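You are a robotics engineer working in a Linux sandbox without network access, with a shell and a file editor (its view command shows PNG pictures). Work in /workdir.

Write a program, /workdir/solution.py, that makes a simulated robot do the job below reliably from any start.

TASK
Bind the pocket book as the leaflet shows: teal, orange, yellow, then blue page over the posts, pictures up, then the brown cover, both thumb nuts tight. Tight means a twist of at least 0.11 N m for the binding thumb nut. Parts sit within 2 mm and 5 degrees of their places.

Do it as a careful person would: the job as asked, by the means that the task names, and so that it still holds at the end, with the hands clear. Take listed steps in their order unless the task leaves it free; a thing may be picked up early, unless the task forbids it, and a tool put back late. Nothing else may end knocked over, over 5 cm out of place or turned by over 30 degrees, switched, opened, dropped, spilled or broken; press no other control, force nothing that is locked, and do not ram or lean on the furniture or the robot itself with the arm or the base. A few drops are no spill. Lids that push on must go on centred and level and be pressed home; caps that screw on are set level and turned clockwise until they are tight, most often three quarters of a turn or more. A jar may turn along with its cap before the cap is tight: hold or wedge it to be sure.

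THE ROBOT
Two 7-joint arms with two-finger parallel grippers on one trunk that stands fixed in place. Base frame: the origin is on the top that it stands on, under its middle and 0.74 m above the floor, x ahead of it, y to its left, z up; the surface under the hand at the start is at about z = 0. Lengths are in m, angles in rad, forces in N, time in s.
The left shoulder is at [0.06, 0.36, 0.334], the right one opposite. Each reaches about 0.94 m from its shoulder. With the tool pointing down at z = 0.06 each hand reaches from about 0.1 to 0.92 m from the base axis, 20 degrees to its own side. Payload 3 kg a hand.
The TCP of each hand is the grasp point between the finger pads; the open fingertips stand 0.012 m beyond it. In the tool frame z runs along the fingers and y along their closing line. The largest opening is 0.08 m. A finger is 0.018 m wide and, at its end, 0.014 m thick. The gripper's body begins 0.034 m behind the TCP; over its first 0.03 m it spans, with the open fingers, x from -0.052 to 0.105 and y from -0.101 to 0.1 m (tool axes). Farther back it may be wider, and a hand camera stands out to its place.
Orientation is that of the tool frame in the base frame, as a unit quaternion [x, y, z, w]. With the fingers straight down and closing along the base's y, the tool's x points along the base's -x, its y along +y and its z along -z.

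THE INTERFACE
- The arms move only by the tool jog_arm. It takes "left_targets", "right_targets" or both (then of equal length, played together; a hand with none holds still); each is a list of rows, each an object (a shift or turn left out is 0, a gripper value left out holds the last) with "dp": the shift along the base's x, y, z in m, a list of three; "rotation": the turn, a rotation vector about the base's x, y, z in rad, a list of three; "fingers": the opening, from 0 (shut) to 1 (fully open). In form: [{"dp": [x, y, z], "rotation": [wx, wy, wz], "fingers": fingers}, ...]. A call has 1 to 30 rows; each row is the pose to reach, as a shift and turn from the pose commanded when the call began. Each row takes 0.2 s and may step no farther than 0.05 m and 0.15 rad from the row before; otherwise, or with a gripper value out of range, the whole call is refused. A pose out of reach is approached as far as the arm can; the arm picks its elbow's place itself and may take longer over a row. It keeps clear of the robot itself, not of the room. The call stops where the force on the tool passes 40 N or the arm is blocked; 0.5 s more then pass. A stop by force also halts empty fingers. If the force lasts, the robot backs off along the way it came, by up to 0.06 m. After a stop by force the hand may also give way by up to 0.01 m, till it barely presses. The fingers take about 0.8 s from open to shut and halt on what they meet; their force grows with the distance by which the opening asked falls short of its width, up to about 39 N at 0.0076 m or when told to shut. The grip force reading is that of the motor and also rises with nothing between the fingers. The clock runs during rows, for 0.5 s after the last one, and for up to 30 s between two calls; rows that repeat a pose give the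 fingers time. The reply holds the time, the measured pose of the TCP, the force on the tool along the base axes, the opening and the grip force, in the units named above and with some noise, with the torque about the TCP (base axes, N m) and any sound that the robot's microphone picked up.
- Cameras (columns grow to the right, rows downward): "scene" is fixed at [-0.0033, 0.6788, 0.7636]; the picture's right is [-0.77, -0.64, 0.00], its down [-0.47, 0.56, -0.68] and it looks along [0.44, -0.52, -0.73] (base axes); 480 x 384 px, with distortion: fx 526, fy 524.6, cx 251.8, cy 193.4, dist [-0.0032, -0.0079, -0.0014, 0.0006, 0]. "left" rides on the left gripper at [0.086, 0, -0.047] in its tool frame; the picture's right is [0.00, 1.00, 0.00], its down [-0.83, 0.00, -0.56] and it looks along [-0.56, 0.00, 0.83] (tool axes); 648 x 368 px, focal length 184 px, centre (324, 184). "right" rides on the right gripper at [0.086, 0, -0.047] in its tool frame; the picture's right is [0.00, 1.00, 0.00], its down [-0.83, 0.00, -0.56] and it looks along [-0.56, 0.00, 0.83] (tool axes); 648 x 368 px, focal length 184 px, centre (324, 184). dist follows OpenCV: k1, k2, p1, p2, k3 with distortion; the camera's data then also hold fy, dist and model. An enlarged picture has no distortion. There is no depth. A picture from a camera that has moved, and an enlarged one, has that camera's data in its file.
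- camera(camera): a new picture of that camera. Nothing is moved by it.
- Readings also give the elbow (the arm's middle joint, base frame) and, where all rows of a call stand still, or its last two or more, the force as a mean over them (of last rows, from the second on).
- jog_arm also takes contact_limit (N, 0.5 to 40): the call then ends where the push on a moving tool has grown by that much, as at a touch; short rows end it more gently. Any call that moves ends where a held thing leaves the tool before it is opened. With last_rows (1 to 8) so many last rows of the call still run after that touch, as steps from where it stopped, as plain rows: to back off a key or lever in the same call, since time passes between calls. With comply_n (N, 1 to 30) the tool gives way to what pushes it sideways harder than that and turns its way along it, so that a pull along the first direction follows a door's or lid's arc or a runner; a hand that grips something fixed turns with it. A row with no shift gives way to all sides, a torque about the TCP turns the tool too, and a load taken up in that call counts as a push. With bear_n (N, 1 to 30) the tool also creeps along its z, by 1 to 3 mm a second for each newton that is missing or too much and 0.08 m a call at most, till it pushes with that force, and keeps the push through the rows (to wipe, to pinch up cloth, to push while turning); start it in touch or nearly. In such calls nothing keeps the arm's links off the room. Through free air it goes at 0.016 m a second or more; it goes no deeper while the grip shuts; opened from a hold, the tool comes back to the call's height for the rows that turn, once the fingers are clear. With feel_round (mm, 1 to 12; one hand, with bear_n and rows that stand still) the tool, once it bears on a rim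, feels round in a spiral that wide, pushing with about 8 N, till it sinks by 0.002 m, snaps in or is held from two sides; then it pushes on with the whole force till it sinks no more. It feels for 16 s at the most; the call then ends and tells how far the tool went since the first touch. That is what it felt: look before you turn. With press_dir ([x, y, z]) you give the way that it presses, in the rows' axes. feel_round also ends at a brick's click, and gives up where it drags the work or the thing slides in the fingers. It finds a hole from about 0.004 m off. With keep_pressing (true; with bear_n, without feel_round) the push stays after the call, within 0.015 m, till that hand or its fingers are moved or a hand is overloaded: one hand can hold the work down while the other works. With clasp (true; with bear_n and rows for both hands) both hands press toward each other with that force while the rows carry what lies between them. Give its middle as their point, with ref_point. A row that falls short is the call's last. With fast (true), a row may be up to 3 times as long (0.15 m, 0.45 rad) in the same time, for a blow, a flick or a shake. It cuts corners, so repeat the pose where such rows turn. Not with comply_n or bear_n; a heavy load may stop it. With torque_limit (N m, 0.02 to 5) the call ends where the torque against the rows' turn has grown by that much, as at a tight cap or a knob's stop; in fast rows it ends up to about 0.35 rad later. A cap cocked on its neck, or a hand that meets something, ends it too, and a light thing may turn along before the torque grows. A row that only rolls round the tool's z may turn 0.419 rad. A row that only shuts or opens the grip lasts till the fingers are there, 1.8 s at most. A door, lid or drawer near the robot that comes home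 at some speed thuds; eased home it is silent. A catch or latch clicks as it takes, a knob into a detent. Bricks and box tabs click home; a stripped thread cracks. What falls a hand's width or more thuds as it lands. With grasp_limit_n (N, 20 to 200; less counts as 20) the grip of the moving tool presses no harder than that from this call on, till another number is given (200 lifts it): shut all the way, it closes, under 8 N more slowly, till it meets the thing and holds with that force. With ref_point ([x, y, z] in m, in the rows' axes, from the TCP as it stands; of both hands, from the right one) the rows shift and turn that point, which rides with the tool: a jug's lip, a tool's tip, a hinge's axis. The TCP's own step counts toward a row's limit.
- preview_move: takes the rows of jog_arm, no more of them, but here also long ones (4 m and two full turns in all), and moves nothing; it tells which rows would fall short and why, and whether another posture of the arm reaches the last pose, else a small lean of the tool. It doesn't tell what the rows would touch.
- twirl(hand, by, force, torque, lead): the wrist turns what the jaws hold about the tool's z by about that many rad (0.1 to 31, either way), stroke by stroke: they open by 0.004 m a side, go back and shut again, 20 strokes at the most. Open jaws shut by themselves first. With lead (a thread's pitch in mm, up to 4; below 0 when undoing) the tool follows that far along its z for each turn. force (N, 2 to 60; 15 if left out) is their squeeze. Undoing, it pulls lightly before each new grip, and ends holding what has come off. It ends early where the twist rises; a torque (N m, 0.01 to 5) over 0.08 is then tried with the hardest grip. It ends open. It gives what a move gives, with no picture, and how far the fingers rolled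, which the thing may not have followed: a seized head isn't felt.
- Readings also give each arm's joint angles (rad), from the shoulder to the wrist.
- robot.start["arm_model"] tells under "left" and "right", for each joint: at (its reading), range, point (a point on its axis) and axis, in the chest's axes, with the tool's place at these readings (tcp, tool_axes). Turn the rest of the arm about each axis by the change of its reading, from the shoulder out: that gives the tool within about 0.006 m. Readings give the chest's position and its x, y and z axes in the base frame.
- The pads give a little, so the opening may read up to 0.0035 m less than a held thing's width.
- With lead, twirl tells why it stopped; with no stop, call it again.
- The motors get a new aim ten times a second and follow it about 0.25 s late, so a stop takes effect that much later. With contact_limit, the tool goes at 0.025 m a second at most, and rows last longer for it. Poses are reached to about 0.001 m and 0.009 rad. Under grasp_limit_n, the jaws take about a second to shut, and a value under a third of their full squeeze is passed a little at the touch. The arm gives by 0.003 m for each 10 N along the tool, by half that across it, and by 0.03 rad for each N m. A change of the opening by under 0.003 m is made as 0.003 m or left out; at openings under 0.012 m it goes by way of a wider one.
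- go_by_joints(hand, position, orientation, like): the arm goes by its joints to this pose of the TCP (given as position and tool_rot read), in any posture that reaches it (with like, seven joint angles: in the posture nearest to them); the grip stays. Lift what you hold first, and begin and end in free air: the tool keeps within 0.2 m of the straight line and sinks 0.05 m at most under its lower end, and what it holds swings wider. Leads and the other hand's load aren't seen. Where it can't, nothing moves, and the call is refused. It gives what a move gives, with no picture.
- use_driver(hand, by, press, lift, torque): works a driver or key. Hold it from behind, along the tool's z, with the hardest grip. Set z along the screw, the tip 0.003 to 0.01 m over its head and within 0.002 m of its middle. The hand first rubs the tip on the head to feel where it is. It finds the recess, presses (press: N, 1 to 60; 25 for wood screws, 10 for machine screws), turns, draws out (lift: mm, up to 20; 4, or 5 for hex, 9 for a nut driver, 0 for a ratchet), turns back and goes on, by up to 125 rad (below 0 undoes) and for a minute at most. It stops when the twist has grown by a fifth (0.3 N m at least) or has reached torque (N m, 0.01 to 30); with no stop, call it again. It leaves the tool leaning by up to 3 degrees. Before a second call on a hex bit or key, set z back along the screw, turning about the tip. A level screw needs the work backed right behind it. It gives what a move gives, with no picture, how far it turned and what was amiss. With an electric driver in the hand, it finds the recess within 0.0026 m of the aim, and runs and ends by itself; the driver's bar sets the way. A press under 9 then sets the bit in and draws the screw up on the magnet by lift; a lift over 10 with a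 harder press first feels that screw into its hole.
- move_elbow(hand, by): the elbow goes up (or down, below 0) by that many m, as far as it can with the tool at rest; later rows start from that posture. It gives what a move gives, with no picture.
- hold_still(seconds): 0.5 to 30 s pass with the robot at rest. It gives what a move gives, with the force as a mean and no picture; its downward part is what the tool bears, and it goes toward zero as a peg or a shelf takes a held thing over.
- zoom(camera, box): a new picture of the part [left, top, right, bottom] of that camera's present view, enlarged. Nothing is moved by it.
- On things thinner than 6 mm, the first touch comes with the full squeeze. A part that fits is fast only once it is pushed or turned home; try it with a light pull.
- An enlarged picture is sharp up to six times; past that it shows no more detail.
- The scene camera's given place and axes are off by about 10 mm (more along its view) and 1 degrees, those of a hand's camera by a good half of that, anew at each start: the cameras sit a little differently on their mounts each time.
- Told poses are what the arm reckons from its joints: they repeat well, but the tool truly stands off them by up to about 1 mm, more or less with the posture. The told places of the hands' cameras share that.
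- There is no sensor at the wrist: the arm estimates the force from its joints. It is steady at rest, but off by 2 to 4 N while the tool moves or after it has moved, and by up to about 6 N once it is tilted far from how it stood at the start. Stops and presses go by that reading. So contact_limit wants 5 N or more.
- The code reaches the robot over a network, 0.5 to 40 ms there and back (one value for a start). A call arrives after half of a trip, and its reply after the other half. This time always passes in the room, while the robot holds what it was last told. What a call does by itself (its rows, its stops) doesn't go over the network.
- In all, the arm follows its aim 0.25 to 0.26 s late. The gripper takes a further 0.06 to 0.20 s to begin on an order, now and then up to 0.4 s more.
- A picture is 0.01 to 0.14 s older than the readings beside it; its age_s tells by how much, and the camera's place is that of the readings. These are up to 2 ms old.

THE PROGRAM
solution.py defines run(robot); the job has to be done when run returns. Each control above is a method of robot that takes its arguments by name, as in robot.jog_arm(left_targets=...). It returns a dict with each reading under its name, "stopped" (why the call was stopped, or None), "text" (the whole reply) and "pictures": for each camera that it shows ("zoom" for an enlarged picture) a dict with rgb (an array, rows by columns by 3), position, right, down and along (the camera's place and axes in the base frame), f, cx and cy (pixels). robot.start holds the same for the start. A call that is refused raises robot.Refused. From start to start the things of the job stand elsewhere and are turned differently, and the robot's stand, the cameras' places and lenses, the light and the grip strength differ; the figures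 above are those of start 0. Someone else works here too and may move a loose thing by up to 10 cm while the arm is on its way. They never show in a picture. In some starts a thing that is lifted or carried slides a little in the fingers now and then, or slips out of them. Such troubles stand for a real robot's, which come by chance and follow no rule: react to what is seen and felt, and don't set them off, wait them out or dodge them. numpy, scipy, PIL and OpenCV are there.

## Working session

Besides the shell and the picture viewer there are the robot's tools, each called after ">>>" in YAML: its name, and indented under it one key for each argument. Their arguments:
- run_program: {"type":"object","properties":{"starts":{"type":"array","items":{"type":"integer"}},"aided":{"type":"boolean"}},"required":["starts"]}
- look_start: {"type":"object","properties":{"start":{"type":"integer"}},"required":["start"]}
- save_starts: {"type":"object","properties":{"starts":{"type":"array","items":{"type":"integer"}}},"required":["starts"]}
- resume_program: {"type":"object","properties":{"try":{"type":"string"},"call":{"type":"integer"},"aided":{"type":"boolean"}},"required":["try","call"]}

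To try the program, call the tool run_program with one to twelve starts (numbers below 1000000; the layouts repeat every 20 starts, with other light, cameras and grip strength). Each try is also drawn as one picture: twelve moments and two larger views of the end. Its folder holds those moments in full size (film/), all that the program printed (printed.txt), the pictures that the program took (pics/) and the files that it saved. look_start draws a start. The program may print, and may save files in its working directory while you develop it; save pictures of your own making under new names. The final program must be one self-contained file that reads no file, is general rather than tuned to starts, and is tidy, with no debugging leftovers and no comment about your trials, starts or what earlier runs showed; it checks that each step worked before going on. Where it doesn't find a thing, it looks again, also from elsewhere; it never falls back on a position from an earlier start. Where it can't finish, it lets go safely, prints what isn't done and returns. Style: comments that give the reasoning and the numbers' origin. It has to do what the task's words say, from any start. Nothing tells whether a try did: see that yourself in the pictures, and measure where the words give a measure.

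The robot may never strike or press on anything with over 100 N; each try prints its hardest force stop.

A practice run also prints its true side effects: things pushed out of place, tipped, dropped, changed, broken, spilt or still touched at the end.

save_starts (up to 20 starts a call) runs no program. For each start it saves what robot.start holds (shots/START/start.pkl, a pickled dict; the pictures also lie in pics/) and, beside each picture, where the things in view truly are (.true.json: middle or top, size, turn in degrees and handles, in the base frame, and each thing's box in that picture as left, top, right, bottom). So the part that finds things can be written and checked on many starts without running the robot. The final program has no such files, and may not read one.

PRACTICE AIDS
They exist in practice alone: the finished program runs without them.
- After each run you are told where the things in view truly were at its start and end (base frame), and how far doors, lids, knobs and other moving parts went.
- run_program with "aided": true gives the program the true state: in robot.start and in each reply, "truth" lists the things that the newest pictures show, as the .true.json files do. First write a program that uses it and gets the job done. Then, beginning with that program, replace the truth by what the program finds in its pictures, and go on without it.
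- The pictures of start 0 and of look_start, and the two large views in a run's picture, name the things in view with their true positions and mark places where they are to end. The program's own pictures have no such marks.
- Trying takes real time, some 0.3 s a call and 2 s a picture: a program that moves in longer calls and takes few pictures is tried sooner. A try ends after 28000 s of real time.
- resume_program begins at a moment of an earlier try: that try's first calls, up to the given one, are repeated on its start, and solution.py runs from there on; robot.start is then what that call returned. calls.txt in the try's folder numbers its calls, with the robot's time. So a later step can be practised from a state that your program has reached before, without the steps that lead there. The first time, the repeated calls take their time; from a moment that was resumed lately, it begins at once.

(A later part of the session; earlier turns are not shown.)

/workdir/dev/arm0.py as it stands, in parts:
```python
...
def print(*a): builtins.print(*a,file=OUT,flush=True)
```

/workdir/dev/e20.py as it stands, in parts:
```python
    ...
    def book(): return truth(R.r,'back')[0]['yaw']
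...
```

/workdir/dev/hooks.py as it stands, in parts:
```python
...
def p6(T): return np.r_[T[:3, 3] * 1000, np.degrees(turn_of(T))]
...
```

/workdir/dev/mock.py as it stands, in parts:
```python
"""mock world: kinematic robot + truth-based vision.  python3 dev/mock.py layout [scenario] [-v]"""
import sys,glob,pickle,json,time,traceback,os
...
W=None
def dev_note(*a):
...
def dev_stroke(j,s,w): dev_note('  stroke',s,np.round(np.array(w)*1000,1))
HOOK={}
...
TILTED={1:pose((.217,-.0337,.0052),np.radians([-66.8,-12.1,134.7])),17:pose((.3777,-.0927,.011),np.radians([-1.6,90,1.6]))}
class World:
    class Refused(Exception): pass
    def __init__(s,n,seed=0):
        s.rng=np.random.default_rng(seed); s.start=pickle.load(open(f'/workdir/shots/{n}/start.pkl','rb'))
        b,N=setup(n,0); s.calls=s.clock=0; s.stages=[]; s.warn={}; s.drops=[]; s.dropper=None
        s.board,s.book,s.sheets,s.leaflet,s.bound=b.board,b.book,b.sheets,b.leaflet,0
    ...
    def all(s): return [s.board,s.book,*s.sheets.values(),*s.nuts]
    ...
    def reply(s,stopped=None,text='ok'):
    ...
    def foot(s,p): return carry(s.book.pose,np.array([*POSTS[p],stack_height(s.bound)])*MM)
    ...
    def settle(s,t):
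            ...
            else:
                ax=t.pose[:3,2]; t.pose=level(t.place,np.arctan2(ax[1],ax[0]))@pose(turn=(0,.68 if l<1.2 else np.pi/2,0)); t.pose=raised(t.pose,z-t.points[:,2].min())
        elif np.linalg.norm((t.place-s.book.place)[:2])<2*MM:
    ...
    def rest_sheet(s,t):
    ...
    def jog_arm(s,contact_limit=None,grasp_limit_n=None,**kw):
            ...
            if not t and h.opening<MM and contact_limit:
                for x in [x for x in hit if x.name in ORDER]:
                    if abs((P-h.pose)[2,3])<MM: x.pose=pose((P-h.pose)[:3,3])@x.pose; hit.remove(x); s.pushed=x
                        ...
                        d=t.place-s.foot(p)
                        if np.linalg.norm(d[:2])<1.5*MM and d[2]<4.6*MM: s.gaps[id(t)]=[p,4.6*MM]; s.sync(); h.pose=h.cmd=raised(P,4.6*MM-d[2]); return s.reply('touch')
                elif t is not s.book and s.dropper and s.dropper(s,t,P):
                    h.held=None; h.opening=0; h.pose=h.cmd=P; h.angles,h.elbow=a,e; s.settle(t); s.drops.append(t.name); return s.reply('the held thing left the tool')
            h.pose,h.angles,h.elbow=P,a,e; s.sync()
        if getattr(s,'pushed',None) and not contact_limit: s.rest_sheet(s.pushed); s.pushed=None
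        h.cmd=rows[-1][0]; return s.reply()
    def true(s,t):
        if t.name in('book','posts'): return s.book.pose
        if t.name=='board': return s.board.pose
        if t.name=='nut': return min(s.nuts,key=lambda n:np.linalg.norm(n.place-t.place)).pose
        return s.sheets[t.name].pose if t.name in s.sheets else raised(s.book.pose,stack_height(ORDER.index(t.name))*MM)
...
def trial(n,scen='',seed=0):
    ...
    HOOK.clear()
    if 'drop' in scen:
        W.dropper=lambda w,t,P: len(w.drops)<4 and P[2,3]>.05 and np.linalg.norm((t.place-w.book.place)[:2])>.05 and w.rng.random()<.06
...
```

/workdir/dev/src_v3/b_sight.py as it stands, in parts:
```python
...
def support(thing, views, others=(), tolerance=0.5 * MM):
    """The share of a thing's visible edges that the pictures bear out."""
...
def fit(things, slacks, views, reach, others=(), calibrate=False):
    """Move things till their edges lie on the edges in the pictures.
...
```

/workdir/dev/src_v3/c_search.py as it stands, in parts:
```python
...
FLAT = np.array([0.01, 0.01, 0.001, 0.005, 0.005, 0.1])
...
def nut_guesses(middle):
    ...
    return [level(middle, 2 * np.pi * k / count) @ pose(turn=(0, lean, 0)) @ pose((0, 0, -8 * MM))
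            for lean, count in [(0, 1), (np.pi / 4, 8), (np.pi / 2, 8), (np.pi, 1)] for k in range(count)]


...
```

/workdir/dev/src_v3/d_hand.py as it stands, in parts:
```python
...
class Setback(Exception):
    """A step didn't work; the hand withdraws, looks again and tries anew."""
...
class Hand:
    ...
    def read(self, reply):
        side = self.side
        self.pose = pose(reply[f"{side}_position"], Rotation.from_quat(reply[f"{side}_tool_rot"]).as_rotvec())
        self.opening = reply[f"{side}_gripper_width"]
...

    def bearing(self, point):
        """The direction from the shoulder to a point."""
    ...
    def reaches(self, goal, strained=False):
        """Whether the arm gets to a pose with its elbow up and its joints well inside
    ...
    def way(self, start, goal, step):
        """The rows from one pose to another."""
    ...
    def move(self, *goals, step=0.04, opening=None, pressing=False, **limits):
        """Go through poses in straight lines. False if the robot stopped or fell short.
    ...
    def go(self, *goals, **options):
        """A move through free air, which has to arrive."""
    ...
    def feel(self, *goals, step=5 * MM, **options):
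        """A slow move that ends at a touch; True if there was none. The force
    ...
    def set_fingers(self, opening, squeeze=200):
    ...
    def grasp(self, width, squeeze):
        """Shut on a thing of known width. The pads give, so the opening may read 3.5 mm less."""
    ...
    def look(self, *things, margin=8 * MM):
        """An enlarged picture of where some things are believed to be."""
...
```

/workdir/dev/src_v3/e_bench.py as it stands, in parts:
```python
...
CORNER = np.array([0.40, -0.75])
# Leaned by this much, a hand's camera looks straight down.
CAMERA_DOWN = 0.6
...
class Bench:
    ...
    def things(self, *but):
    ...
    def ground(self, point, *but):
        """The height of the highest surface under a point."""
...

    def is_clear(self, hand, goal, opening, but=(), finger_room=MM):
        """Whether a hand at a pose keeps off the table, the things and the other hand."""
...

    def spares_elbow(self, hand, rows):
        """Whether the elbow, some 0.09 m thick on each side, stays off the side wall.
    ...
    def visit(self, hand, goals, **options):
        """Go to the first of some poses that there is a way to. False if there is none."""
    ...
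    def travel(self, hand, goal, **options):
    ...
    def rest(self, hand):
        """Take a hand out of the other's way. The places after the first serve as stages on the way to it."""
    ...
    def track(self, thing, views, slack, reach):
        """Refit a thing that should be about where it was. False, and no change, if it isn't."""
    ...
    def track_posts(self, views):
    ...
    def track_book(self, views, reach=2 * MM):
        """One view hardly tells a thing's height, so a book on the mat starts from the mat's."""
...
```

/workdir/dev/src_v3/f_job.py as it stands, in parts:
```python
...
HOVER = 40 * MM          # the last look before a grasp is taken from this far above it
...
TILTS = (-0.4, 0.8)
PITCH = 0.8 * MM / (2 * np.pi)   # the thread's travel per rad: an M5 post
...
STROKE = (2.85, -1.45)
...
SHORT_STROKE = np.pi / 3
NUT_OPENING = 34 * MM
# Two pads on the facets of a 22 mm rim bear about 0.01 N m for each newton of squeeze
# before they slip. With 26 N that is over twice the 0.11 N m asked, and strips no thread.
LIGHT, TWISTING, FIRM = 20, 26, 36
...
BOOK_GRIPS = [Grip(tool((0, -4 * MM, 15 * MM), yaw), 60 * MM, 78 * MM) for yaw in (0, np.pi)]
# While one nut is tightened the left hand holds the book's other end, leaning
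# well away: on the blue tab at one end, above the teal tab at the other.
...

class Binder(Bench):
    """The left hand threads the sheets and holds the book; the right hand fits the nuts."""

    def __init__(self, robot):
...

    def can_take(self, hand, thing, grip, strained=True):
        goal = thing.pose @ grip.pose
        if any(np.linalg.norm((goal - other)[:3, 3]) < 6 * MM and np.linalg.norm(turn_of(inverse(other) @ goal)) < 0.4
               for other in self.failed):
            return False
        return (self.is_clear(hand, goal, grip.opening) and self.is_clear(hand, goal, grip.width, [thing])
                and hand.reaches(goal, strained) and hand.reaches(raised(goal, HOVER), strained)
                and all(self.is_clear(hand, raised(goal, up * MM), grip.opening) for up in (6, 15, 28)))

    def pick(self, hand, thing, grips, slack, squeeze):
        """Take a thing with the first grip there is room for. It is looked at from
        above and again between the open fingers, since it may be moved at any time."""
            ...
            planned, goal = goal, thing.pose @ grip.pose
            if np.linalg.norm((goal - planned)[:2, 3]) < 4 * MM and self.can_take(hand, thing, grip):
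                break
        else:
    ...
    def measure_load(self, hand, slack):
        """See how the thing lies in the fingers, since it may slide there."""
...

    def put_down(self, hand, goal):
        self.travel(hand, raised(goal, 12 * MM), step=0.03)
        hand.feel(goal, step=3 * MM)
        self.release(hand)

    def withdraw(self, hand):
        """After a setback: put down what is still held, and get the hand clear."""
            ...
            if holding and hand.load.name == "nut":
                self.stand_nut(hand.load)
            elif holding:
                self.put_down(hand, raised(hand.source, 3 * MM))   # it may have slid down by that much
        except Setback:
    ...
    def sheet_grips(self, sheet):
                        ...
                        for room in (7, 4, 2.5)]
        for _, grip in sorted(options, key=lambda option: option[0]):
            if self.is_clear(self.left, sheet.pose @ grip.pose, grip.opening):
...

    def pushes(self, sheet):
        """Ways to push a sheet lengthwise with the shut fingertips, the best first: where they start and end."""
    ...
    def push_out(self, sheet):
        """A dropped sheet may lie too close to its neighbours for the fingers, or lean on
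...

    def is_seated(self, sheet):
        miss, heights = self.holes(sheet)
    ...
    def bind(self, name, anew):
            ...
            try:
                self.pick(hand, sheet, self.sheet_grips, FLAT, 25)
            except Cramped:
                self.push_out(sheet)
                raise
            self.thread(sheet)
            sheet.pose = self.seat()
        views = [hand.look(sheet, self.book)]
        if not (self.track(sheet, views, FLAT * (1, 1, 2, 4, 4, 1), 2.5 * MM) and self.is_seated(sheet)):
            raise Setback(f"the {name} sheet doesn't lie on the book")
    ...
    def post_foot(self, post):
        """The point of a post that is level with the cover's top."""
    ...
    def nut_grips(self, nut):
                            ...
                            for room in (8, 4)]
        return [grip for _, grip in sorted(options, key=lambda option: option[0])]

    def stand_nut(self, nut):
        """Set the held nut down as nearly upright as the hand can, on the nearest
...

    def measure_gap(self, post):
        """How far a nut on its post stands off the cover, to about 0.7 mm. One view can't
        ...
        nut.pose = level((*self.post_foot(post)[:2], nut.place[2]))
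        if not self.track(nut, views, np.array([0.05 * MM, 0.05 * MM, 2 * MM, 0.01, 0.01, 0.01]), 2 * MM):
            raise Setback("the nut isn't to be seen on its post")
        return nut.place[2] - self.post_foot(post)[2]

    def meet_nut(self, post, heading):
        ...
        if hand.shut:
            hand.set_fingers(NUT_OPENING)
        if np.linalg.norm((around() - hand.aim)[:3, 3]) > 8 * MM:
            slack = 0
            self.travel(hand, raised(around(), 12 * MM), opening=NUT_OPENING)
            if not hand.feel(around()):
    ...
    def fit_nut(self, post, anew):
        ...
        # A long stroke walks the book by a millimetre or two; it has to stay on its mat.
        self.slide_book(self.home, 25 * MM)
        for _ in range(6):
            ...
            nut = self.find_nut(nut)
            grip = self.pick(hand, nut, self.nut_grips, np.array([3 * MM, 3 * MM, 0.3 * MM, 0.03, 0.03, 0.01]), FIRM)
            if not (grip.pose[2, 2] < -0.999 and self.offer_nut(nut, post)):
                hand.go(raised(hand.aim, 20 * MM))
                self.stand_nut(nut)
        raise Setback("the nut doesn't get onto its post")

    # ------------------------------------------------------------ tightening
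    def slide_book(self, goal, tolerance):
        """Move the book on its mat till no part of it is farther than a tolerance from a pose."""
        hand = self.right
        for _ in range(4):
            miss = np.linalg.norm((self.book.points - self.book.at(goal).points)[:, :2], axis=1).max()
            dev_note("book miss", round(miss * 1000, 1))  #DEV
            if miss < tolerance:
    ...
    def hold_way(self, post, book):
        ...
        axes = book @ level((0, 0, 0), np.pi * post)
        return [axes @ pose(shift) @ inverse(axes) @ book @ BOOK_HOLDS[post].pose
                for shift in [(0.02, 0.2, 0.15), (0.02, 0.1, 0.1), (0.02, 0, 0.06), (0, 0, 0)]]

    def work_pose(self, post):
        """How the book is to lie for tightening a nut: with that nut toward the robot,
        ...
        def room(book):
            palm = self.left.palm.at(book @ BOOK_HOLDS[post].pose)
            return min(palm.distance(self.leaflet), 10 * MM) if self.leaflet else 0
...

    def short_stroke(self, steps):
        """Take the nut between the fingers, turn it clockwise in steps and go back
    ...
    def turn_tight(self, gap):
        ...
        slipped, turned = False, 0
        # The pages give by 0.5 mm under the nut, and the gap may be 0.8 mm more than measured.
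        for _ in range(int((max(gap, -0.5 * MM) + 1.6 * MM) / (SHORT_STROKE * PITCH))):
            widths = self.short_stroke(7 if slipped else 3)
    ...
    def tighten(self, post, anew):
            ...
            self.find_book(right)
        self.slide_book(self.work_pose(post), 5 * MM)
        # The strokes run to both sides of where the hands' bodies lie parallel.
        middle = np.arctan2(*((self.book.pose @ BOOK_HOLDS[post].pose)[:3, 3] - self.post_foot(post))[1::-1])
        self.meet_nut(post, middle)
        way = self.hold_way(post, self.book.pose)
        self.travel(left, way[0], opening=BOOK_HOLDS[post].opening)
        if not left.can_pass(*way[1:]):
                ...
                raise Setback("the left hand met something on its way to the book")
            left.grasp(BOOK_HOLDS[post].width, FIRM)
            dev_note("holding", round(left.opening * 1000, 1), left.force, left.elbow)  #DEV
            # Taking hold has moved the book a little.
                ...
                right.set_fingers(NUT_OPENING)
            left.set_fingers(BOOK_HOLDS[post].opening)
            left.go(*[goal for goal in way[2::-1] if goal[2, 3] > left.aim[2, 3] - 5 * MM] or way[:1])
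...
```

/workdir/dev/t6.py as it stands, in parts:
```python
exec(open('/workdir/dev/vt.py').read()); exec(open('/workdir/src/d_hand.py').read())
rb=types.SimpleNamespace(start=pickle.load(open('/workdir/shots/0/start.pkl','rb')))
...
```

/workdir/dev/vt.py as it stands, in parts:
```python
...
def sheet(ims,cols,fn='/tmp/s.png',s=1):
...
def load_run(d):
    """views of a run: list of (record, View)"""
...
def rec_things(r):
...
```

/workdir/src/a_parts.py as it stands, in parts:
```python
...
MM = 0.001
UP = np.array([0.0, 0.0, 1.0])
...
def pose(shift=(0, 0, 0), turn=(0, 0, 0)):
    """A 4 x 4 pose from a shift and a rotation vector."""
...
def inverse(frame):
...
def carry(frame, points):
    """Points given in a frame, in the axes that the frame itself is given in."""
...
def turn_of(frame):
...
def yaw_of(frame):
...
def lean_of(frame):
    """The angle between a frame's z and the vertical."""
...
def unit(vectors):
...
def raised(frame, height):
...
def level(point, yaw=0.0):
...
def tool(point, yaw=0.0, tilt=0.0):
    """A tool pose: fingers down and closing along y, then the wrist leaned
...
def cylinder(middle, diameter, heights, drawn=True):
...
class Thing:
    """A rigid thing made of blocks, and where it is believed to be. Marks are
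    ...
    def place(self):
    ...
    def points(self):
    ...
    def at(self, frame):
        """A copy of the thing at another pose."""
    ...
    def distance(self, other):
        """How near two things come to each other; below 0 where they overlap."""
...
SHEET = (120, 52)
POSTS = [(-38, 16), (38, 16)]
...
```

```bash
cd /workdir; cat > /tmp/g1.py <<'E'
exec(open('/workdir/dev/vt.py').read())
import re
for d in ['runs/040_start27','runs/040_start24','runs/040_start41']:
    V=load_run(d); out=[]
    for r,v in V:
        if r['side']!='right' or r['bound']<5 or r['opening']<.03 or r['opening']>.036 or r['tool'][2,3]>.068: continue
        T=rec_things(r); book=[t for t in T if t.name=='book'][0]; nuts=[t for t in T if t.name=='nut']
        nut=min(nuts,key=lambda n:np.linalg.norm(n.place-r['tool'][:3,3]))
        if np.linalg.norm((nut.place-r['tool'][:3,3])[:2])>.006: continue
        b0=book.pose.copy(); fit([book],[FLAT],[v],3*MM,nuts); posts=book.pose@inverse(b0)@r['posts']
        feet=carry(posts,np.array([[*p,20] for p in POSTS])*MM); foot=min(feet,key=lambda f:np.linalg.norm(f-nut.place))
        nut.pose=level((*foot[:2],nut.place[2])); oth=[book]+[n for n in nuts if n is not nut]
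        tw=nut.at(nut.pose); fit([tw],[np.array([.05*MM,.05*MM,2*MM,.01,.01,.01])],[v],2*MM,oth); s=support(tw,[v],oth)
        t2=nut.at(nut.pose); fit([t2],[np.array([MM,MM,2*MM,.03,.03,.01])],[v],2*MM,oth); s2=support(t2,[v],oth)
        tn=[t for t in r['truth'] if 'nut' in t['name']]; tn=min(tn,key=lambda t:np.linalg.norm((t['centre']-nut.place)[:2]))
        tg=tn['centre'][2]*1000-46
        out.append((r['call'],(tw.place[2]-foot[2])*1000-tg,s,(t2.place[2]-foot[2])*1000-tg,s2,np.linalg.norm((t2.place-foot)[:2])*1000,tg))
    o=np.array(out); print(d); print('call',o[:,0].astype(int)); print('true',o[:,6]); print('err',o[:,1]); print('sup',o[:,2]); print('tied',o[:,1].mean().round(2),o[:,1].std().round(2),'free',o[:,3].mean().round(2),o[:,3].std().round(2),'sup',o[:,4].min().round(2),'xy',o[:,5].max().round(2))
E
python3 /tmp/g1.py
```

```text
runs/040_start27
call [232 238 240 245 247 252 254 259 261 266 268 273 275 280 282 318 324 326 331 333 338 340 346 348 354 356 361 363 368 370 385 392 395 470 489 496 499 591 610 617 620 639]
true [ 5.  4.  4.  3.  3.  3.  3.  2.  2.  2.  2.  1.  1.  1.  1.  5.  4.  4.  4.  4.  3.  3.  2.  2.  2.  2.  1.  1.  1.  1.  1.  1.  1.  0.  1.  1.  1. -1.  0.  0.  0.  0.]
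err [-0.05  0.32  0.42  0.81  0.88  0.24  0.33  0.52  0.57  0.    0.06  0.48  0.51 -0.4  -0.   -0.38  0.36  0.15 -0.23 -0.36  0.1   0.11  0.7   0.51 -0.02 -0.01  0.52  0.47 -0.22 -0.05  0.34  0.31  0.35
  0.34 -0.27 -0.38 -0.56  0.63  0.43  0.42  0.36  0.35]
sup [0.76 0.81 0.76 0.8  0.76 0.81 0.74 0.83 0.77 0.82 0.76 0.83 0.77 0.81 0.76 0.8  0.71 0.79 0.72 0.78 0.7  0.81 0.71 0.78 0.7  0.78 0.7  0.76 0.67 0.82 0.8  0.76 0.79 0.81 0.79 0.8  0.8  0.79 0.8
 0.79 0.82 0.81]
tied 0.21 0.35 free 0.2 0.38 sup 0.69 xy 0.76
runs/040_start24
call [212 218 220 225 227 232 234 239 241 246 248 253 255 287 293 311 316 318 323 325 331 333 338 340 345 347 362 369 372 468 487 495 498 629 648 655 658 677]
true [ 5.  4.  4.  3.  3.  3.  3.  2.  2.  2.  2.  1.  1.  5.  4.  4.  3.  3.  3.  3.  2.  2.  2.  2.  1.  1.  1.  1.  1.  0.  1.  1.  1. -1.  0.  0.  0.  0.]
err [ 0.05  0.5   0.49  0.69  0.94  0.47  0.26  0.17  0.08 -0.36 -0.46  0.02  0.07  0.6   0.36 -0.03 -0.31  0.28 -0.77 -0.16  0.06  0.28 -0.6  -0.25 -0.1   0.22  0.62  0.78  0.54  0.18  0.03 -0.18  0.14
  0.91  0.23  0.35  0.11  0.1 ]
sup [0.74 0.79 0.74 0.8  0.77 0.79 0.71 0.79 0.77 0.82 0.77 0.8  0.78 0.72 0.5  0.76 0.7  0.75 0.7  0.73 0.7  0.73 0.67 0.73 0.64 0.72 0.8  0.8  0.77 0.78 0.77 0.8  0.74 0.74 0.8  0.79 0.76 0.78]
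tied 0.17 0.39 free 0.14 0.46 sup 0.67 xy 1.69
runs/040_start41
call [215 221 223 228 230 235 237 242 244 249 251 256 258 314]
true [5. 4. 4. 3. 3. 3. 3. 2. 2. 2. 2. 1. 1. 1.]
err [-0.06  0.22  0.42  0.64  0.87  0.1   0.33  0.17  0.48 -0.34 -0.04  0.06  0.35  4.5 ]
sup [0.76 0.81 0.75 0.81 0.75 0.8  0.75 0.8  0.77 0.81 0.77 0.82 0.77 0.48]
tied 0.55 1.13 free 0.72 1.44 sup 0.48 xy 1.39
```

```bash
cd /workdir
cat > /tmp/ed.py <<'E'
import re
def sub(fn,old,new,cnt=1):
    s=open(fn).read(); assert s.count(old)==cnt,(fn,old[:60],s.count(old)); open(fn,'w').write(s.replace(old,new))
def between(fn,a,b,new):
    s=open(fn).read(); i=s.index(a); j=s.index(b,i); open(fn,'w').write(s[:i]+new+s[j:])
E
cat > /tmp/e1.py <<'E'
exec(open('/tmp/ed.py').read())
B,J,H,C='src/e_bench.py','src/f_job.py','src/d_hand.py','src/c_search.py'
sub(C,"for lean, count in [(0, 1), (np.pi / 4, 8), (np.pi / 2, 8), (np.pi, 1)] for k in range(count)]",
      "for lean, count in [(0, 1), (0.8, 8), (np.pi / 2, 8), (np.pi, 1), (2.5, 6)] for k in range(count)]")
sub(H,"""        side = self.side
        self.pose =""","""        side, self.reply = self.side, reply
        self.pose =""")
between(B,"    def is_clear(","    def spares_elbow",'''    def is_clear(self, hand, goal, opening, but=(), finger_room=MM, berth=BERTH):
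        """Whether a hand at a pose keeps off the table, the things and the other hand."""
        fingers, palm = make_fingers(opening).at(goal), hand.palm.at(goal)
        return (all(part.points[:, 2].min() > room and all(part.distance(t) > room for t in self.things(*but))
                    for part, room in [(fingers, finger_room), (palm, 3 * MM)])
                and self.is_roomy(hand, goal, fingers, berth))

    def is_roomy(self, hand, goal, fingers=None, berth=BERTH):
        """Whether it keeps well off the large obstacles, whose shapes are only roughly known."""
        other = self.right if hand is self.left else self.left
        large = [other.palm.at(other.pose), other.fingers.at(other.pose), self.leaflet]
        parts = [hand.palm.at(goal), fingers or hand.fingers.at(goal)]
        if self.home is not None:
            back, side = self.home[:2, 3] + CORNER
            # A ball of twine lies along the side wall.
            if any(part.points[:, 0].max() > back - 0.02 or part.points[:, 1].min() < side + 0.08 for part in parts):
                return False
        return all(part.distance(thing) > berth for part in parts for thing in large if thing)

''')
sub(B,"# Leaned by this much, a hand's camera","# A moving hand keeps this far from the leaflet and the other hand.\nBERTH = 15 * MM\n# Leaned by this much, a hand's camera")

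between(J,"# While one nut is tightened the left hand holds","\n\nclass Binder",'''# While one nut is tightened the left hand, leaning well away, pinches the book's other end.
# The teal tab lies low enough to go over; the blue one leaves only the corner beyond it.
BOOK_HOLDS = [tool((61 * MM, 0, 24.8 * MM), 0, 0.9), tool((-57 * MM, 0, 23 * MM), np.pi, 0.9)]
''')
sub(J,"NUT_OPENING = 34 * MM\n","NUT_OPENING = 34 * MM\nHANDY = np.array([0.36, -0.08, 0])   # where the right hand can turn and lean most freely\n")
between(J,"    def can_take(","    def pick(",'''    def can_take(self, hand, thing, grip, strained=True):
        """Whether there is room and reach for a grip. Strained, half the berth will do, since the hand feels its way."""
        goal, berth = thing.pose @ grip.pose, BERTH / 2 if strained else BERTH
        if any(np.linalg.norm((goal - other)[:3, 3]) < 6 * MM and np.linalg.norm(turn_of(inverse(other) @ goal)) < 0.4
               for other in self.failed):
            return False
        return (all(self.is_clear(hand, raised(goal, up * MM), grip.opening, berth=berth) for up in (0, 6, 15, 28))
                and self.is_clear(hand, goal, grip.width, [thing], berth=berth)
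                and hand.reaches(goal, strained) and hand.reaches(raised(goal, HOVER), strained))

''')
sub(J,"""            if np.linalg.norm((goal - planned)[:2, 3]) < 4 * MM and self.can_take(hand, thing, grip):
                break""","""            change = np.linalg.norm((goal - planned)[:2, 3])
            if change < 1.2 * MM or change < 4 * MM and self.can_take(hand, thing, grip):
                break""")
# pushes
between(J,"    def pushes(self, sheet):","    def is_seated(",'''    def sheet_pushes(self, sheet):
        """A dropped sheet may lie too close to its neighbours for the fingers, or lean on
        them. Pushed lengthwise, first one end gets clear of them; pushed once more, it
        lies across the board's edge, where it can't lean sideways."""
        options = []
        for sense, length, across, (yaw, tilt), depth in product(
                (1, -1), (42, 25), (0, 10, -10, 20, -20), [(0, 0), (0, 0.3), (0, 0.55), (np.pi, 0), (np.pi, -0.3)], (4, 1.5)):
            end = carry(sheet.pose, np.array([-sense * SHEET[0] / 2, across, THICKNESS[sheet.name]]) * MM)
            axes = level(end - depth * MM * UP, np.arctan2(*(sense * sheet.pose[1::-1, 0])))
            shift = axes[:3, 0] * length * MM
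            # Best is about 0.085 m out of the row, on the side away from the robot.
            out = (sheet.place + shift - self.board.place)[0]
            cost = abs(abs(out) - 0.085) / 0.01 + 2 * (out < 0) + abs(across) / 10 + abs(tilt) + (4 - depth) / 4
            if not (self.leaflet and sheet.at(pose(shift) @ sheet.pose).distance(self.leaflet) < 10 * MM):
                options.append((cost, push_poses(axes, length * MM, yaw, tilt)))
        return cheapest_first(options)

''')
sub(J,"""            try:
                self.pick(hand, sheet, self.sheet_grips, FLAT, 25)
            except Cramped:
                self.push_out(sheet)
                raise
""","""            try:
                self.pick(hand, sheet, self.sheet_grips, FLAT, 25)
            except Cramped:
                # The right hand helps out where the left one would have to work too near its own shoulder.
                self.rest(hand)
                self.push(sheet, self.sheet_pushes(sheet), (hand, self.right))
                raise
""")
sub(J,"""    def withdraw(self, hand):""",'''    def push(self, thing, ways, hands):
        """Push a thing with the shut fingertips, in the first of some ways that there is room for."""
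        for (start, end), hand in product(ways, hands):
            if (all(self.is_clear(hand, raised(start, up * MM), 0, (), 0.7 * MM) for up in (0, 15))
                    and all(self.is_clear(hand, row, 0, [thing], 0.7 * MM) for row in hand.way(start, end, 12 * MM))
                    and all(hand.reaches(goal) for goal in (start, end, raised(start, HOVER), raised(end, HOVER)))
                    and self.visit(hand, [raised(start, 20 * MM)], opening=0)):
                dev_note("push", hand.side, p6(start), p6(end))  #DEV
                if hand.feel(start):
                    hand.feel(end)
                hand.move(pose(4 * MM * unit((start - end)[:3, 3])) @ hand.aim)
                return hand.go(raised(hand.aim, HOVER))

    def withdraw(self, hand):''')
sub(J,"""

class Binder(Bench):""",'''

def cheapest_first(options):
    """The second entries of some pairs, in the order of the first."""
    return [option for _, option in sorted(options, key=lambda pair: pair[0])]


def push_poses(axes, length, yaw, tilt):
    """The tool's poses before and after pushing a frame's origin along its x. The shut
    fingertips reach down to that point and begin 6 mm short of it."""
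    tips = make_fingers(0).at(tool((0, 0, 0), yaw, tilt)).points
    front = tips[tips[:, 2] < tips[:, 2].min() + 4 * MM, 0].max()
    return [axes @ tool((x - front, 0, -tips[:, 2].min()), yaw, tilt) for x in (-6 * MM, length)]


class Binder(Bench):''')
sub(J,"for _, grip in sorted(options, key=lambda option: option[0]):","for grip in cheapest_first(options):")
sub(J,"return [grip for _, grip in sorted(options, key=lambda option: option[0])]","return cheapest_first(options)")
between(J,"    def stand_nut(","    def measure_gap(",'''    def is_open(self, point, nut):
        """Whether a nut at a place would stand level, on the board or the table, with room round it."""
        room = Thing("room", [cylinder((0, 0), 60, (1, 40))]).at(level((*point[:2], self.ground(point, nut))))
        return (room.place[2] < (BOARD_TOP + 2) * MM
                and all(room.distance(thing) > 0 for thing in self.things(nut))
                and all(abs(self.ground(edge, nut) - room.place[2]) < MM for edge in room.points[:40:5])
                and self.is_roomy(self.right, tool(room.place + (0.03, 0, 18 * MM), self.right.bearing(point))))

    def nut_pushes(self, nut):
        """Ways to push a nut out of a tight spot; those that end in the open come first."""
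        options = []
        for heading, length in product(np.radians(np.arange(0, 360, 30)), (25 * MM, 45 * MM, 70 * MM)):
            axes = level(carry(nut.pose, (0, 0, 8 * MM)), heading)
            axes = axes @ pose((carry(inverse(axes), nut.points)[:, 0].min(), 0, 0))
            path = [nut.at(pose(way * axes[:3, 0] + MM * UP) @ nut.pose) for way in np.arange(length, 5 * MM, -10 * MM)]
            if all(twin.distance(thing) > 0 for twin in path for thing in [*self.things(nut), self.leaflet] if thing):
                cost = 10 * (not self.is_open(path[0].place, nut)) + np.linalg.norm(path[0].place - HANDY) / 0.03
                options += [(cost + abs(across) / 3 + abs(up + 2) / 3 + 3 * tilt,
                             push_poses(axes @ pose((0, across * MM, up * MM)), length, yaw, -tilt))
                            for across, up, yaw, tilt in product((0, -5, 5), (-2, 2), np.arange(4) * np.pi / 2, (0, 0.3))]
        return cheapest_first(options)

    def standing_poses(self, nut):
        """Tool poses that set the held nut down in the open, as nearly upright as the hand can."""
        hand = self.right
        tilt = np.clip(np.arctan2(hand.grip[0, 2], -hand.grip[2, 2]), *TILTS)
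        spots = [HANDY + (x, y, 0) for x, y in product(np.arange(-8, 9) * 0.025, repeat=2)]
        for spot in sorted(spots, key=lambda spot: np.linalg.norm(spot - HANDY) + np.linalg.norm(spot - nut.place) / 2):
            if not self.is_open(spot, nut):
                continue
            for yaw in sorted(hand.bearing(spot) + np.arange(-3, 7) / 2, key=lambda y: abs(y - hand.heading(hand.aim))):
                goal = tool((0, 0, 0), yaw, tilt)
                lowest = min(part.points[:, 2].min() for part in (nut.at(goal @ hand.grip), hand.fingers.at(goal)))
                goal = pose(spot + (self.ground(spot, nut) + 1.2 * MM - lowest) * UP - (*(goal @ hand.grip)[:2, 3], 0)) @ goal
                if hand.reaches(goal) and hand.reaches(raised(goal, 0.06)) and self.is_clear(hand, goal, NUT_OPENING, [nut]):
                    dev_note("stand", p6(goal @ hand.grip), round(tilt, 2))  #DEV
                    yield goal
                    break

    def offer_nut(self, nut, post):
        """Put the held nut on a post. False if it doesn't sit true in the fingers."""
        hand = self.right
        slack = np.array([0.7 * MM, 0.7 * MM, 0.7 * MM, 0.05, 0.05, 0.01])
        tip = (POST_TOP - stack_height(self.bound)) * MM

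        def over_post(height, x=0, y=0):
            upright = tool((0, 0, 0), hand.bearing(self.post_foot(post)) + STROKE[0])
            return pose(self.post_foot(post) + height * UP - (upright @ hand.grip)[:3, 3]) @ upright @ pose((x, y, 0))

        def touch(x, y):
            """Lower the nut that far off the post's axis till it is stopped; gives the tool's height there."""
            hand.go(over_post(tip + 3 * MM, x, y))
            hand.feel(over_post(tip - 7 * MM, x, y), step=1.5 * MM, pressing=True)
            dev_note("touch", x, y, round((hand.pose - over_post(tip))[2, 3] * 1000, 2), str(hand.stopped)[:20])  #DEV
            if hand.opening < 10 * MM:
                raise Setback("the nut has slipped out of the fingers")
            return hand.pose[2, 3]

        self.travel(hand, over_post(tip + 14 * MM), step=0.03)
        # The hole catches the tip from about 1.3 mm off. The least sure is the nut's place across the pads.
        for x, y in [(0, 5), (-1.3, -5), (1.3, 5), (0, -5)]:
            self.measure_load(hand, slack)
            dev_note("held nut", p6(hand.grip), round(lean_of(nut.pose), 3))  #DEV
            if lean_of(nut.pose) > 0.07 or np.linalg.norm(hand.grip[:2, 3]) > 4 * MM or hand.grip[2, 3] > 22 * MM:
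                return False
            views = [hand.look(self.book)]
            if not self.track_book(views, 3 * MM):
                raise Setback("the book has moved")
            self.track_posts(views)
            # 5 mm off the axis the collar's underside lands on the tip. From that
            # height a nut slides 2 to 3 mm down the post before the thread stops it.
            on_tip = touch(0, y * MM)
            if abs(on_tip - over_post(tip)[2, 3]) < 2.5 * MM:
                hand.go(over_post(tip + 3 * MM, 0, y * MM))
                if 1.4 * MM < on_tip - touch(x * MM, 0) < 3.8 * MM and hand.stopped:
                    hand.load = None
                    self.nuts.remove(nut)
                    self.on_post[post] = nut
                    return True
            hand.go(raised(hand.aim, (over_post(tip + 14 * MM) - hand.aim)[2, 3]), step=0.01)
        return False

''')
sub(J,'''    def put_down(self, hand, goal):
        self.travel(hand, raised(goal, 12 * MM), step=0.03)
        hand.feel(goal, step=3 * MM)
''','''    def put_down(self, hand, goals):
        """Set the held thing down at the first of some tool poses that there is a way to."""
        if not self.visit(hand, (raised(goal, 12 * MM) for goal in goals), step=0.03):
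            raise Setback(f"there is no place to put the {hand.load.name} down")
        hand.feel(raised(hand.aim, -12 * MM), step=3 * MM)
''')
sub(J,"self.stand_nut(hand.load)","self.put_down(hand, self.standing_poses(hand.load))")
sub(J,"self.put_down(hand, raised(hand.source, 3 * MM))","self.put_down(hand, [raised(hand.source, 3 * MM)])")
sub(J,"""        if not self.track(nut, views, np.array([0.05 * MM, 0.05 * MM, 2 * MM, 0.01, 0.01, 0.01]), 2 * MM):
            raise Setback("the nut isn't to be seen on its post")
""","""        # The cover has some play on the posts, and so has a nut on its first threads.
        seen = any(self.track(nut, views, np.array([play, play, 2 * MM, 0.01, 0.01, 0.01]), 2 * MM) for play in (0.05 * MM, MM))
        if not seen or np.linalg.norm((nut.place - self.post_foot(post))[:2]) > 2.5 * MM:
            raise Setback("the nut isn't to be seen on its post")
""")
sub(J,"""            grip = self.pick(hand, nut, self.nut_grips, np.array([3 * MM, 3 * MM, 0.3 * MM, 0.03, 0.03, 0.01]), FIRM)
""","""            try:
                grip = self.pick(hand, nut, self.nut_grips, np.array([3 * MM, 3 * MM, 0.3 * MM, 0.03, 0.03, 0.01]), FIRM)
            except Cramped:
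                self.push(nut, self.nut_pushes(nut), [hand])
                raise
""")
sub(J,"                self.stand_nut(nut)\n","                self.put_down(hand, self.standing_poses(nut))\n")
sub(J,'''        """Move the book on its mat till no part of it is farther than a tolerance from a pose."""''',
      '''        """Move the book on its mat till it is within a tolerance of a pose; two degrees count as a millimetre."""''')
sub(J,"""            miss = np.linalg.norm((self.book.points - self.book.at(goal).points)[:, :2], axis=1).max()
""","""            miss = np.linalg.norm((self.book.pose - goal)[:2, 3]) + 0.03 * abs(yaw_of(inverse(goal) @ self.book.pose))
""")
sub(J,"self.slide_book(self.home, 25 * MM)","self.slide_book(self.home, 15 * MM)")
sub(J,"self.slide_book(self.work_pose(post), 5 * MM)","self.slide_book(self.work_pose(post), 4 * MM)")
sub(J,"@ book @ BOOK_HOLDS[post].pose\n","@ book @ BOOK_HOLDS[post]\n")
sub(J,"self.left.palm.at(book @ BOOK_HOLDS[post].pose)","self.left.palm.at(book @ BOOK_HOLDS[post])")
sub(J,"(self.book.pose @ BOOK_HOLDS[post].pose)","(self.book.pose @ BOOK_HOLDS[post])")
sub(J,"opening=BOOK_HOLDS[post].opening)","opening=left.FULL_OPENING)")
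sub(J,"left.set_fingers(BOOK_HOLDS[post].opening)","left.set_fingers(left.FULL_OPENING)")
sub(J,"            left.grasp(BOOK_HOLDS[post].width, FIRM)\n","            self.pinch_cover()\n")
sub(J,"    def short_stroke(self, steps):",'''    def pinch_cover(self):
        """Shut the left hand on the book, as deep as the tabs allow. With a pad
        on a tab it would hold that page alone, and the cover would be loose."""
        hand = self.left
        for _ in range(7):
            hand.set_fingers(0, FIRM)
            dev_note("pinch", round(hand.opening * 1000, 1), p6(inverse(self.book.pose) @ hand.pose))  #DEV
            if hand.opening < (SHEET[1] + 1) * MM:
                return self.check_hold()
            hand.set_fingers(hand.FULL_OPENING)
            hand.go(hand.aim @ pose((0, 0, -0.9 * MM)))
        raise Setback("the left hand doesn't get past the tabs")

    def check_hold(self):
        if self.left.opening < (SHEET[1] - 3.5) * MM:
            raise Setback("the book isn't in the left hand's grip")

    def short_stroke(self, steps):''')
sub(J,"""        hand.set_fingers(NUT_OPENING)
        dev_stroke(""","""        hand.set_fingers(NUT_OPENING)
        self.left.read(hand.reply)
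        self.check_hold()
        dev_stroke(""")
sub(J,"""        # The pages give by 0.5 mm under the nut, and the gap may be 0.8 mm more than measured.
        for _ in range(int((max(gap, -0.5 * MM) + 1.6 * MM) / (SHORT_STROKE * PITCH))):""","""        # The stack gives by 0.8 mm under the nut, and the gap may be as much more than measured.
        for _ in range(int((gap + 3 * MM) / (SHORT_STROKE * PITCH))):""")
E
python3 /tmp/e1.py && python3 dev/build.py dev; python3 - <<'E'
import pickle
print(pickle.load(open('/workdir/shots/0/start.pkl','rb')).keys())
E
ls runs/003_start0 runs/005_start0; grep -rn "left_gripper_width" runs/*/printed.txt | head -3 | cut -c1-300
```

```text
1946 lines
dict_keys(['stopped', 'text', 'clock', 'left_position', 'left_tool_rot', 'left_contact_force', 'left_torque', 'left_gripper_width', 'left_grasp_force', 'left_joint angles', 'left_elbow', 'right_position', 'right_tool_rot', 'right_contact_force', 'right_torque', 'right_gripper_width', 'right_grasp_force', 'right_joint angles', 'right_elbow', 'chest position', 'chest axes', 'pictures', 'arm_model'])
runs/003_start0:
calls.txt
explore.pkl
film
film.png
pics
printed.txt
solution.py

runs/005_start0:
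calls.txt
film
film.png
log.pkl
pics
printed.txt
solution.py
runs/002_start0/printed.txt:8:left_gripper_width: 0.08
runs/002_start0/printed.txt:24:['stopped', 'text', 'clock', 'left_position', 'left_tool_rot', 'left_contact_force', 'left_mean force', 'left_torque', 'left_gripper_width', 'left_grasp_force', 'left_joint angles', 'left_elbow', 'right_position', 'right_tool_rot', 'right_contact_force', 'right_mean fo
runs/002_start0/printed.txt:31:left_gripper_width: 0.08
```

```bash
cd /workdir; cat > /tmp/e2.py <<'E'
exec(open('/tmp/ed.py').read())
J,M='src/f_job.py','dev/mock.py'
sub(J,"over_post(tip - 7 * MM, x, y), step=1.5 * MM","over_post(tip - 9 * MM, x, y), step=1.5 * MM")
sub(J," < 3.8 * MM and hand.stopped:"," < 3.8 * MM:")
sub(M,"""h.pose=h.cmd=raised(P,4.6*MM-d[2]); return s.reply('touch')
""","""h.pose=h.cmd=raised(P,4.6*MM-d[2]); return s.reply('touch')
                        if 1.5*MM<=np.linalg.norm(d[:2])<7.7*MM and d[2]<7.5*MM: h.pose=h.cmd=raised(P,7.5*MM-d[2]); t.pose=h.pose@h.rel; return s.reply('touch')
                    if s.nutdrops and P[2,3]>.06 and np.linalg.norm((t.place-s.book.place)[:2])<.06:
                        s.nutdrops-=1; h.held=None; h.opening=0; h.pose=h.cmd=P; h.angles,h.elbow=a,e
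                        for _ in range(3000):
                            xy=s.book.place[:2]+s.rng.uniform(-1,1,2)*(.09,.13); t.pose=level((*xy,0),s.rng.uniform(0,7))@pose(turn=(0,s.rng.choice([0,.68,np.pi/2,np.pi/2,np.pi]),0))
                            t.pose=raised(t.pose,s.ground(carry(t.pose,(0,0,.008)),t)-t.points[:,2].min())
                            if all(t.distance(o)>-.6*MM for o in s.all() if o is not t) and min(raised_nut(t).distance(o) for o in s.all() if o is not t)<3.5*MM: break
                        s.drops.append(np.round([*(t.place-s.book.place)*1000,np.degrees(lean_of(t.pose))]).astype(int).tolist()); return s.reply('the held thing left the tool')
""")
sub(M,"s.dropper=None","s.dropper=None; s.nutdrops=0")
sub(M,"class World:","def raised_nut(t): return t.at(raised(t.pose,4*MM))\nclass World:")
sub(M,"for x in [x for x in hit if x.name in ORDER]:","for x in [x for x in hit if x.name in ORDER+['nut']]:")
sub(M,"s.rest_sheet(s.pushed); s.pushed=None","(s.settle if s.pushed.name=='nut' else s.rest_sheet)(s.pushed); s.pushed=None")
sub(M,"t.pose=level(t.place,np.arctan2(ax[1],ax[0]))@pose(turn=(0,.68 if l<1.2 else np.pi/2,0))","t.pose=level(t.place,np.arctan2(ax[1],ax[0]))@pose(turn=(0,.68 if l<1.2 else np.pi/2 if l<2.3 else np.pi,0))")
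sub(M,"""    if 'drop' in scen:""","""    if scen=='nut':
        W.nutdrops=3
        def stop(j): raise KeyboardInterrupt
        HOOK['tighten']=stop
    if 'drop' in scen:""")
E
python3 /tmp/e2.py; (python3 dev/mock.py 18,1,4 > /tmp/m1.txt 2>&1 &) ; python3 dev/mock.py 0 x -v 2>&1 | grep -v "track\|book 0\|posts\|stroke" | sed -n '/STAGE nuts/,$p' | cut -c1-150 | head -70; sleep 60; cat /tmp/m1.txt
```

```text
133 136.0 STAGE nuts
156 162.0 calibrated right [0. 0. 0. 0. 0. 0.] [0.8 0.8 0.8 0.8 0.8 0.8] book@[320.1 124.9  19.    0.    0.    0. ] board@[320.  125.3  -0.    0.    0
156 162.0 book miss 0.3
161 166.0 nuts [(1.5, [0.309, -0.172, 0.008]), (1.5, [0.399, -0.15, 0.008])]
167 173.6 found 0.8 nut@[ 309.3 -172.9    8.9    0.     0.     0. ]
171 176.4 grip [   1.79    0.     17.82   -0.   -168.54   -0.  ] 0.038 at [ 310.65 -173.1    26.82   -0.   -168.54   -0.  ]
176 182.3 stand [ 360.  -105.     9.7    0.    -0.    11.7] 0.2
187 194.9 found 0.8 nut@[ 360.  -105.     8.7    0.     0.     0. ]
191 197.1 grip [ -0.    -0.    18.   -90.   155.88   0.  ] 0.038 at [ 359.99 -105.01   26.9   -90.    155.88    0.  ]
198 208.0 held nut [ -0.07   0.22  17.82 -90.   155.88   0.  ] 0.0
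201 210.3 touch 0 0.005 -0.01 touch
204 213.4 touch 0.0 0 -2.91 touch
207 216.3 gap 4.43 
214 228.4 gap 3.85 
221 240.5 gap 3.35 
228 252.6 gap 2.75 
235 264.7 gap 2.34 
242 276.8 gap 1.72 
249 288.9 gap 1.31 
256 300.6 gap 0.82 
257 301.7 book miss 0.3
257 301.7    swivel right [ 0.39  0.53  0.74  2.2  -0.62  0.63 -2.43] [ 0.24 -0.23  0.58]
258 303.7    raised [ 1.15  0.39  0.    2.23 -0.    0.53 -2.85] [ 0.14 -0.18  0.6 ] [ 0.  0.  0. -0. -0.  0.]
264 313.8 nuts [(1.5, [0.399, -0.151, 0.008])]
264 313.8    swivel right [ 0.92 -0.07 -0.69  2.13  0.09  1.66  0.22] [ 0.13 -0.36  0.65]
265 315.8    raised [ 0.22 -0.06 -0.    2.13  0.12  1.66  0.19] [ 0.12 -0.35  0.65] [-0.  0.  0.  0.  0.  0.]
271 323.8 found 0.8 nut@[ 398.9 -150.9    9.     0.     0.     0. ]
275 326.4 grip [ -0.    -0.    18.   -90.   155.88   0.  ] 0.038 at [ 399.16 -151.11   27.04  -90.    155.88    0.  ]
282 338.0 held nut [  -0.13    0.17   18.17   90.   -155.88   -0.  ] 0.0
285 340.3 touch 0 0.005 -0.14 touch
288 343.6 touch 0.0 0 -3.04 touch
291 346.5 gap 4.96 
298 358.6 gap 4.3 
305 370.7 gap 3.62 
312 382.8 gap 2.98 
319 394.9 gap 2.71 
326 407.0 gap 1.76 
333 419.1 gap 1.5 
340 431.2 gap 0.96 
341 432.1 STAGE tighten
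341 432.1 work pose [309.96 125.26  19.02   0.     0.    40.11] room 10
341 432.1 book miss 30.9
351 445.6 book miss 0.1
359 461.6 !! left HITS palm
359 461.6   at [ 363.  170.   67.   45. -122.   22.] -1
359 461.8   at [ 361.  169.   62.   45. -122.   22.] -3
359 462.0   at [ 360.  168.   58.   45. -122.   22.] -4
359 462.2   at [ 359.  167.   53.   45. -122.   22.] -4
359 462.4   at [ 358.  166.   48.   45. -122.   22.] -1
361 464.5 pinch 51.2 [  61.      0.     24.8    -0.   -128.43   -0.  ]
361 464.5 holding 51.2 [0 0 0] [0.26 0.33 0.59]
362 465.5 !! right HITS palm
362 465.5   at [271. 113.  58. -70. 166.  -0.] -1
362 465.7   at [271. 113.  58. -91. 155.  -0.] -7
363 466.6   at [271. 113.  58. -91. 155.   0.] -7
365 467.1 gap 1.06 
367 470.4   at [271. 113.  58. -33. 177.   0.] -1
368 471.3   at [271. 113.  58.  -1. 180.   0.] -7
370 473.9   at [271. 113.  58. -33. 177.   0.] -1
370 474.3   at [271. 113.  58. -91. 155.   0.] -7
373 477.8   at [271. 113.  58. -33. 177.   0.] -1
374 478.7   at [271. 113.  58.  -1. 180.   0.] -7
376 481.3   at [271. 113.  58. -33. 177.   0.] -1
376 481.7   at [271. 113.  58. -91. 155.   0.] -7
379 485.2   at [271. 113.  58. -33. 177.   0.] -1
380 486.1   at [271. 113.  58.  -1. 180.   0.] -7
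382 488.7   at [271. 113.  58. -33. 177.   0.] -1
382 489.1   at [271. 113.  58. -91. 155.   0.] -7
385 492.6   at [271. 113.  58. -33. 177.   0.] -1
386 493.5   at [271. 113.  58.  -1. 180.   0.] -7
L18 0 bound 5 gaps [-0.5, -0.5] book off 0.3 t 819 calls 641 elbow -0.38/-0.57 cpu 23  {'left HITS palm': 346, 'right HITS palm': 349}
L1 0 bound 5 gaps [-0.5, -0.5] book off 0.1 t 785 calls 606 elbow -0.38/-0.57 cpu 23  {'left HITS palm': 359, 'right HITS palm': 362}
L4 0 bound 5 gaps [-0.5, -0.5] book off 0.1 t 772 calls 598 elbow -0.44/-0.68 cpu 21  {'left HITS palm': 332, 'right HITS palm': 335}
```

```bash
cd /workdir; cat > /tmp/h1.py <<'E'
exec(open('/workdir/dev/plan.py').read())
P=make_palm()
for name,H in [('oldblue',tool((55*MM,-4*MM,16.5*MM),0,.9)),('teal mirrored',tool((57*MM,0,23*MM),0,.9)),('new',tool((61*MM,0,24.8*MM),0,.9)),('new back',tool((63.5*MM,0,26.8*MM),0,.9))]:
    foot=np.array([-38,16,20])*MM; mid=np.arctan2(*(H[:3,3]-foot)[1::-1])
    out=[]
    for up in (0,):
      for a in (-1,-.5,0,.5,1):
        R=tool(foot+(0,0,19*MM),mid+a*SHORT_STROKE/2); out.append(round(P.at(R).distance(P.at(H))*1000,1))
    R=tool(foot+(0,0,19*MM),mid)
    way=[round(P.at(R).distance(P.at(pose(np.array([.02,0,.06])*k)@H))*1000,1) for k in (0,.2,.4,.6,.8,1)]
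    print(name,out,'way',way)
E
python3 /tmp/h1.py; (python3 dev/mock.py 0,21,42,63,84 nut > /tmp/m1.txt 2>&1 &) ; python3 dev/mock.py 5,26,47,68,89 nut 2>&1 | cut -c1-260; sleep 20; cut -c1-260 /tmp/m1.txt
```

```text
oldblue [np.float64(-2.0), np.float64(0.4), np.float64(3.8), np.float64(2.9), np.float64(-2.0)] way [np.float64(3.8), np.float64(-2.7), np.float64(-6.5), np.float64(-2.6), np.float64(1.3), np.float64(5.2)]
teal mirrored [np.float64(-5.9), np.float64(-2.5), np.float64(-0.1), np.float64(-1.6), np.float64(-6.0)] way [np.float64(-0.1), np.float64(-5.2), np.float64(-4.9), np.float64(-1.0), np.float64(2.9), np.float64(6.9)]
new [np.float64(-6.9), np.float64(-1.9), np.float64(0.9), np.float64(-0.8), np.float64(-6.7)] way [np.float64(0.9), np.float64(-3.7), np.float64(-0.9), np.float64(3.0), np.float64(7.0), np.float64(10.9)]
new back [np.float64(-6.6), np.float64(-1.6), np.float64(1.0), np.float64(-0.9), np.float64(-6.8)] way [np.float64(1.0), np.float64(-2.4), np.float64(1.6), np.float64(5.5), np.float64(9.5), np.float64(12.7)]
L5 nut0 bound 5 gaps [np.float64(0.8), np.float64(0.8)] book off 0.0 t 617 calls 507 elbow -0.36/-0.64 cpu 28 [[71, 22, -1, 0], [-19, 128, -10, 0], [42, 5, 31, 90]] 
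      3 x Setback: the right hand was stopped: the held thing left the tool
      1 x Setback: no loose nut is to be seen
L6 nut1 bound 5 gaps [] book off 0.0 t 413 calls 400 elbow -0.42/-0.72 cpu 110 [[31, 50, 4, 180]] 
      1 x Setback: the right hand was stopped: the held thing left the tool
      9 x Setback: there is no room for the fingers at the nut
      1 x Stopped: 10 tries failed. Not on the posts: nothing. Nuts not tight: 2.
L7 nut2 bound 5 gaps [np.float64(0.9), np.float64(0.8)] book off 0.0 t 651 calls 529 elbow -0.39/-0.53 cpu 28 [[-8, 58, -6, 39], [21, 38, 13, 180], [15, -77, -10, 0]] 
      3 x Setback: the right hand was stopped: the held thing left the tool
      1 x Setback: no loose nut is to be seen
L8 nut3 bound 5 gaps [] book off 0.0 t 542 calls 480 elbow -0.41/-0.57 cpu 24 [[-9, 46, 3, 39], [6, 105, -10, 0]] 
      2 x Setback: the right hand was stopped: the held thing left the tool
      8 x Setback: a finger met something beside the nut
      1 x Stopped: 10 tries failed. Not on the posts: nothing. Nuts not tight: 2.
L9 nut4 bound 5 gaps [] book off 0.0 t 510 calls 480 elbow -0.43/-0.62 cpu 25 [[-77, -5, 10, 90], [-29, 55, -10, 0]] 
      2 x Setback: the right hand was stopped: the held thing left the tool
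      1 x Setback: there is no room for the fingers at the nut
      7 x Setback: a finger met something beside the nut
      1 x Stopped: 10 tries failed. Not on the posts: nothing. Nuts not tight: 2.
L0 nut0 bound 5 gaps [] book off 0.0 t 1892 calls 1804 elbow -0.38/-0.62 cpu 90 [[71, 22, 13, 180], [-27, 5, 20, 0], [35, -79, -10, 0]] 
      3 x Setback: the right hand was stopped: the held thing left the tool
      1 x Setback: no loose nut is to be seen
      6 x Setback: the nut doesn't get onto its post
      1 x Stopped: 10 tries failed. Not on the posts: nothing. Nuts not tight: 2.
L1 nut1 bound 5 gaps [np.float64(1.3), np.float64(0.8)] book off 0.0 t 713 calls 569 elbow -0.38/-0.57 cpu 31 [[-8, 88, 4, 180], [55, -61, 1, 90], [84, 50, 4, 180]] 
      3 x Setback: the right hand was stopped: the held thing left the tool
      1 x Setback: no loose nut is to be seen
```

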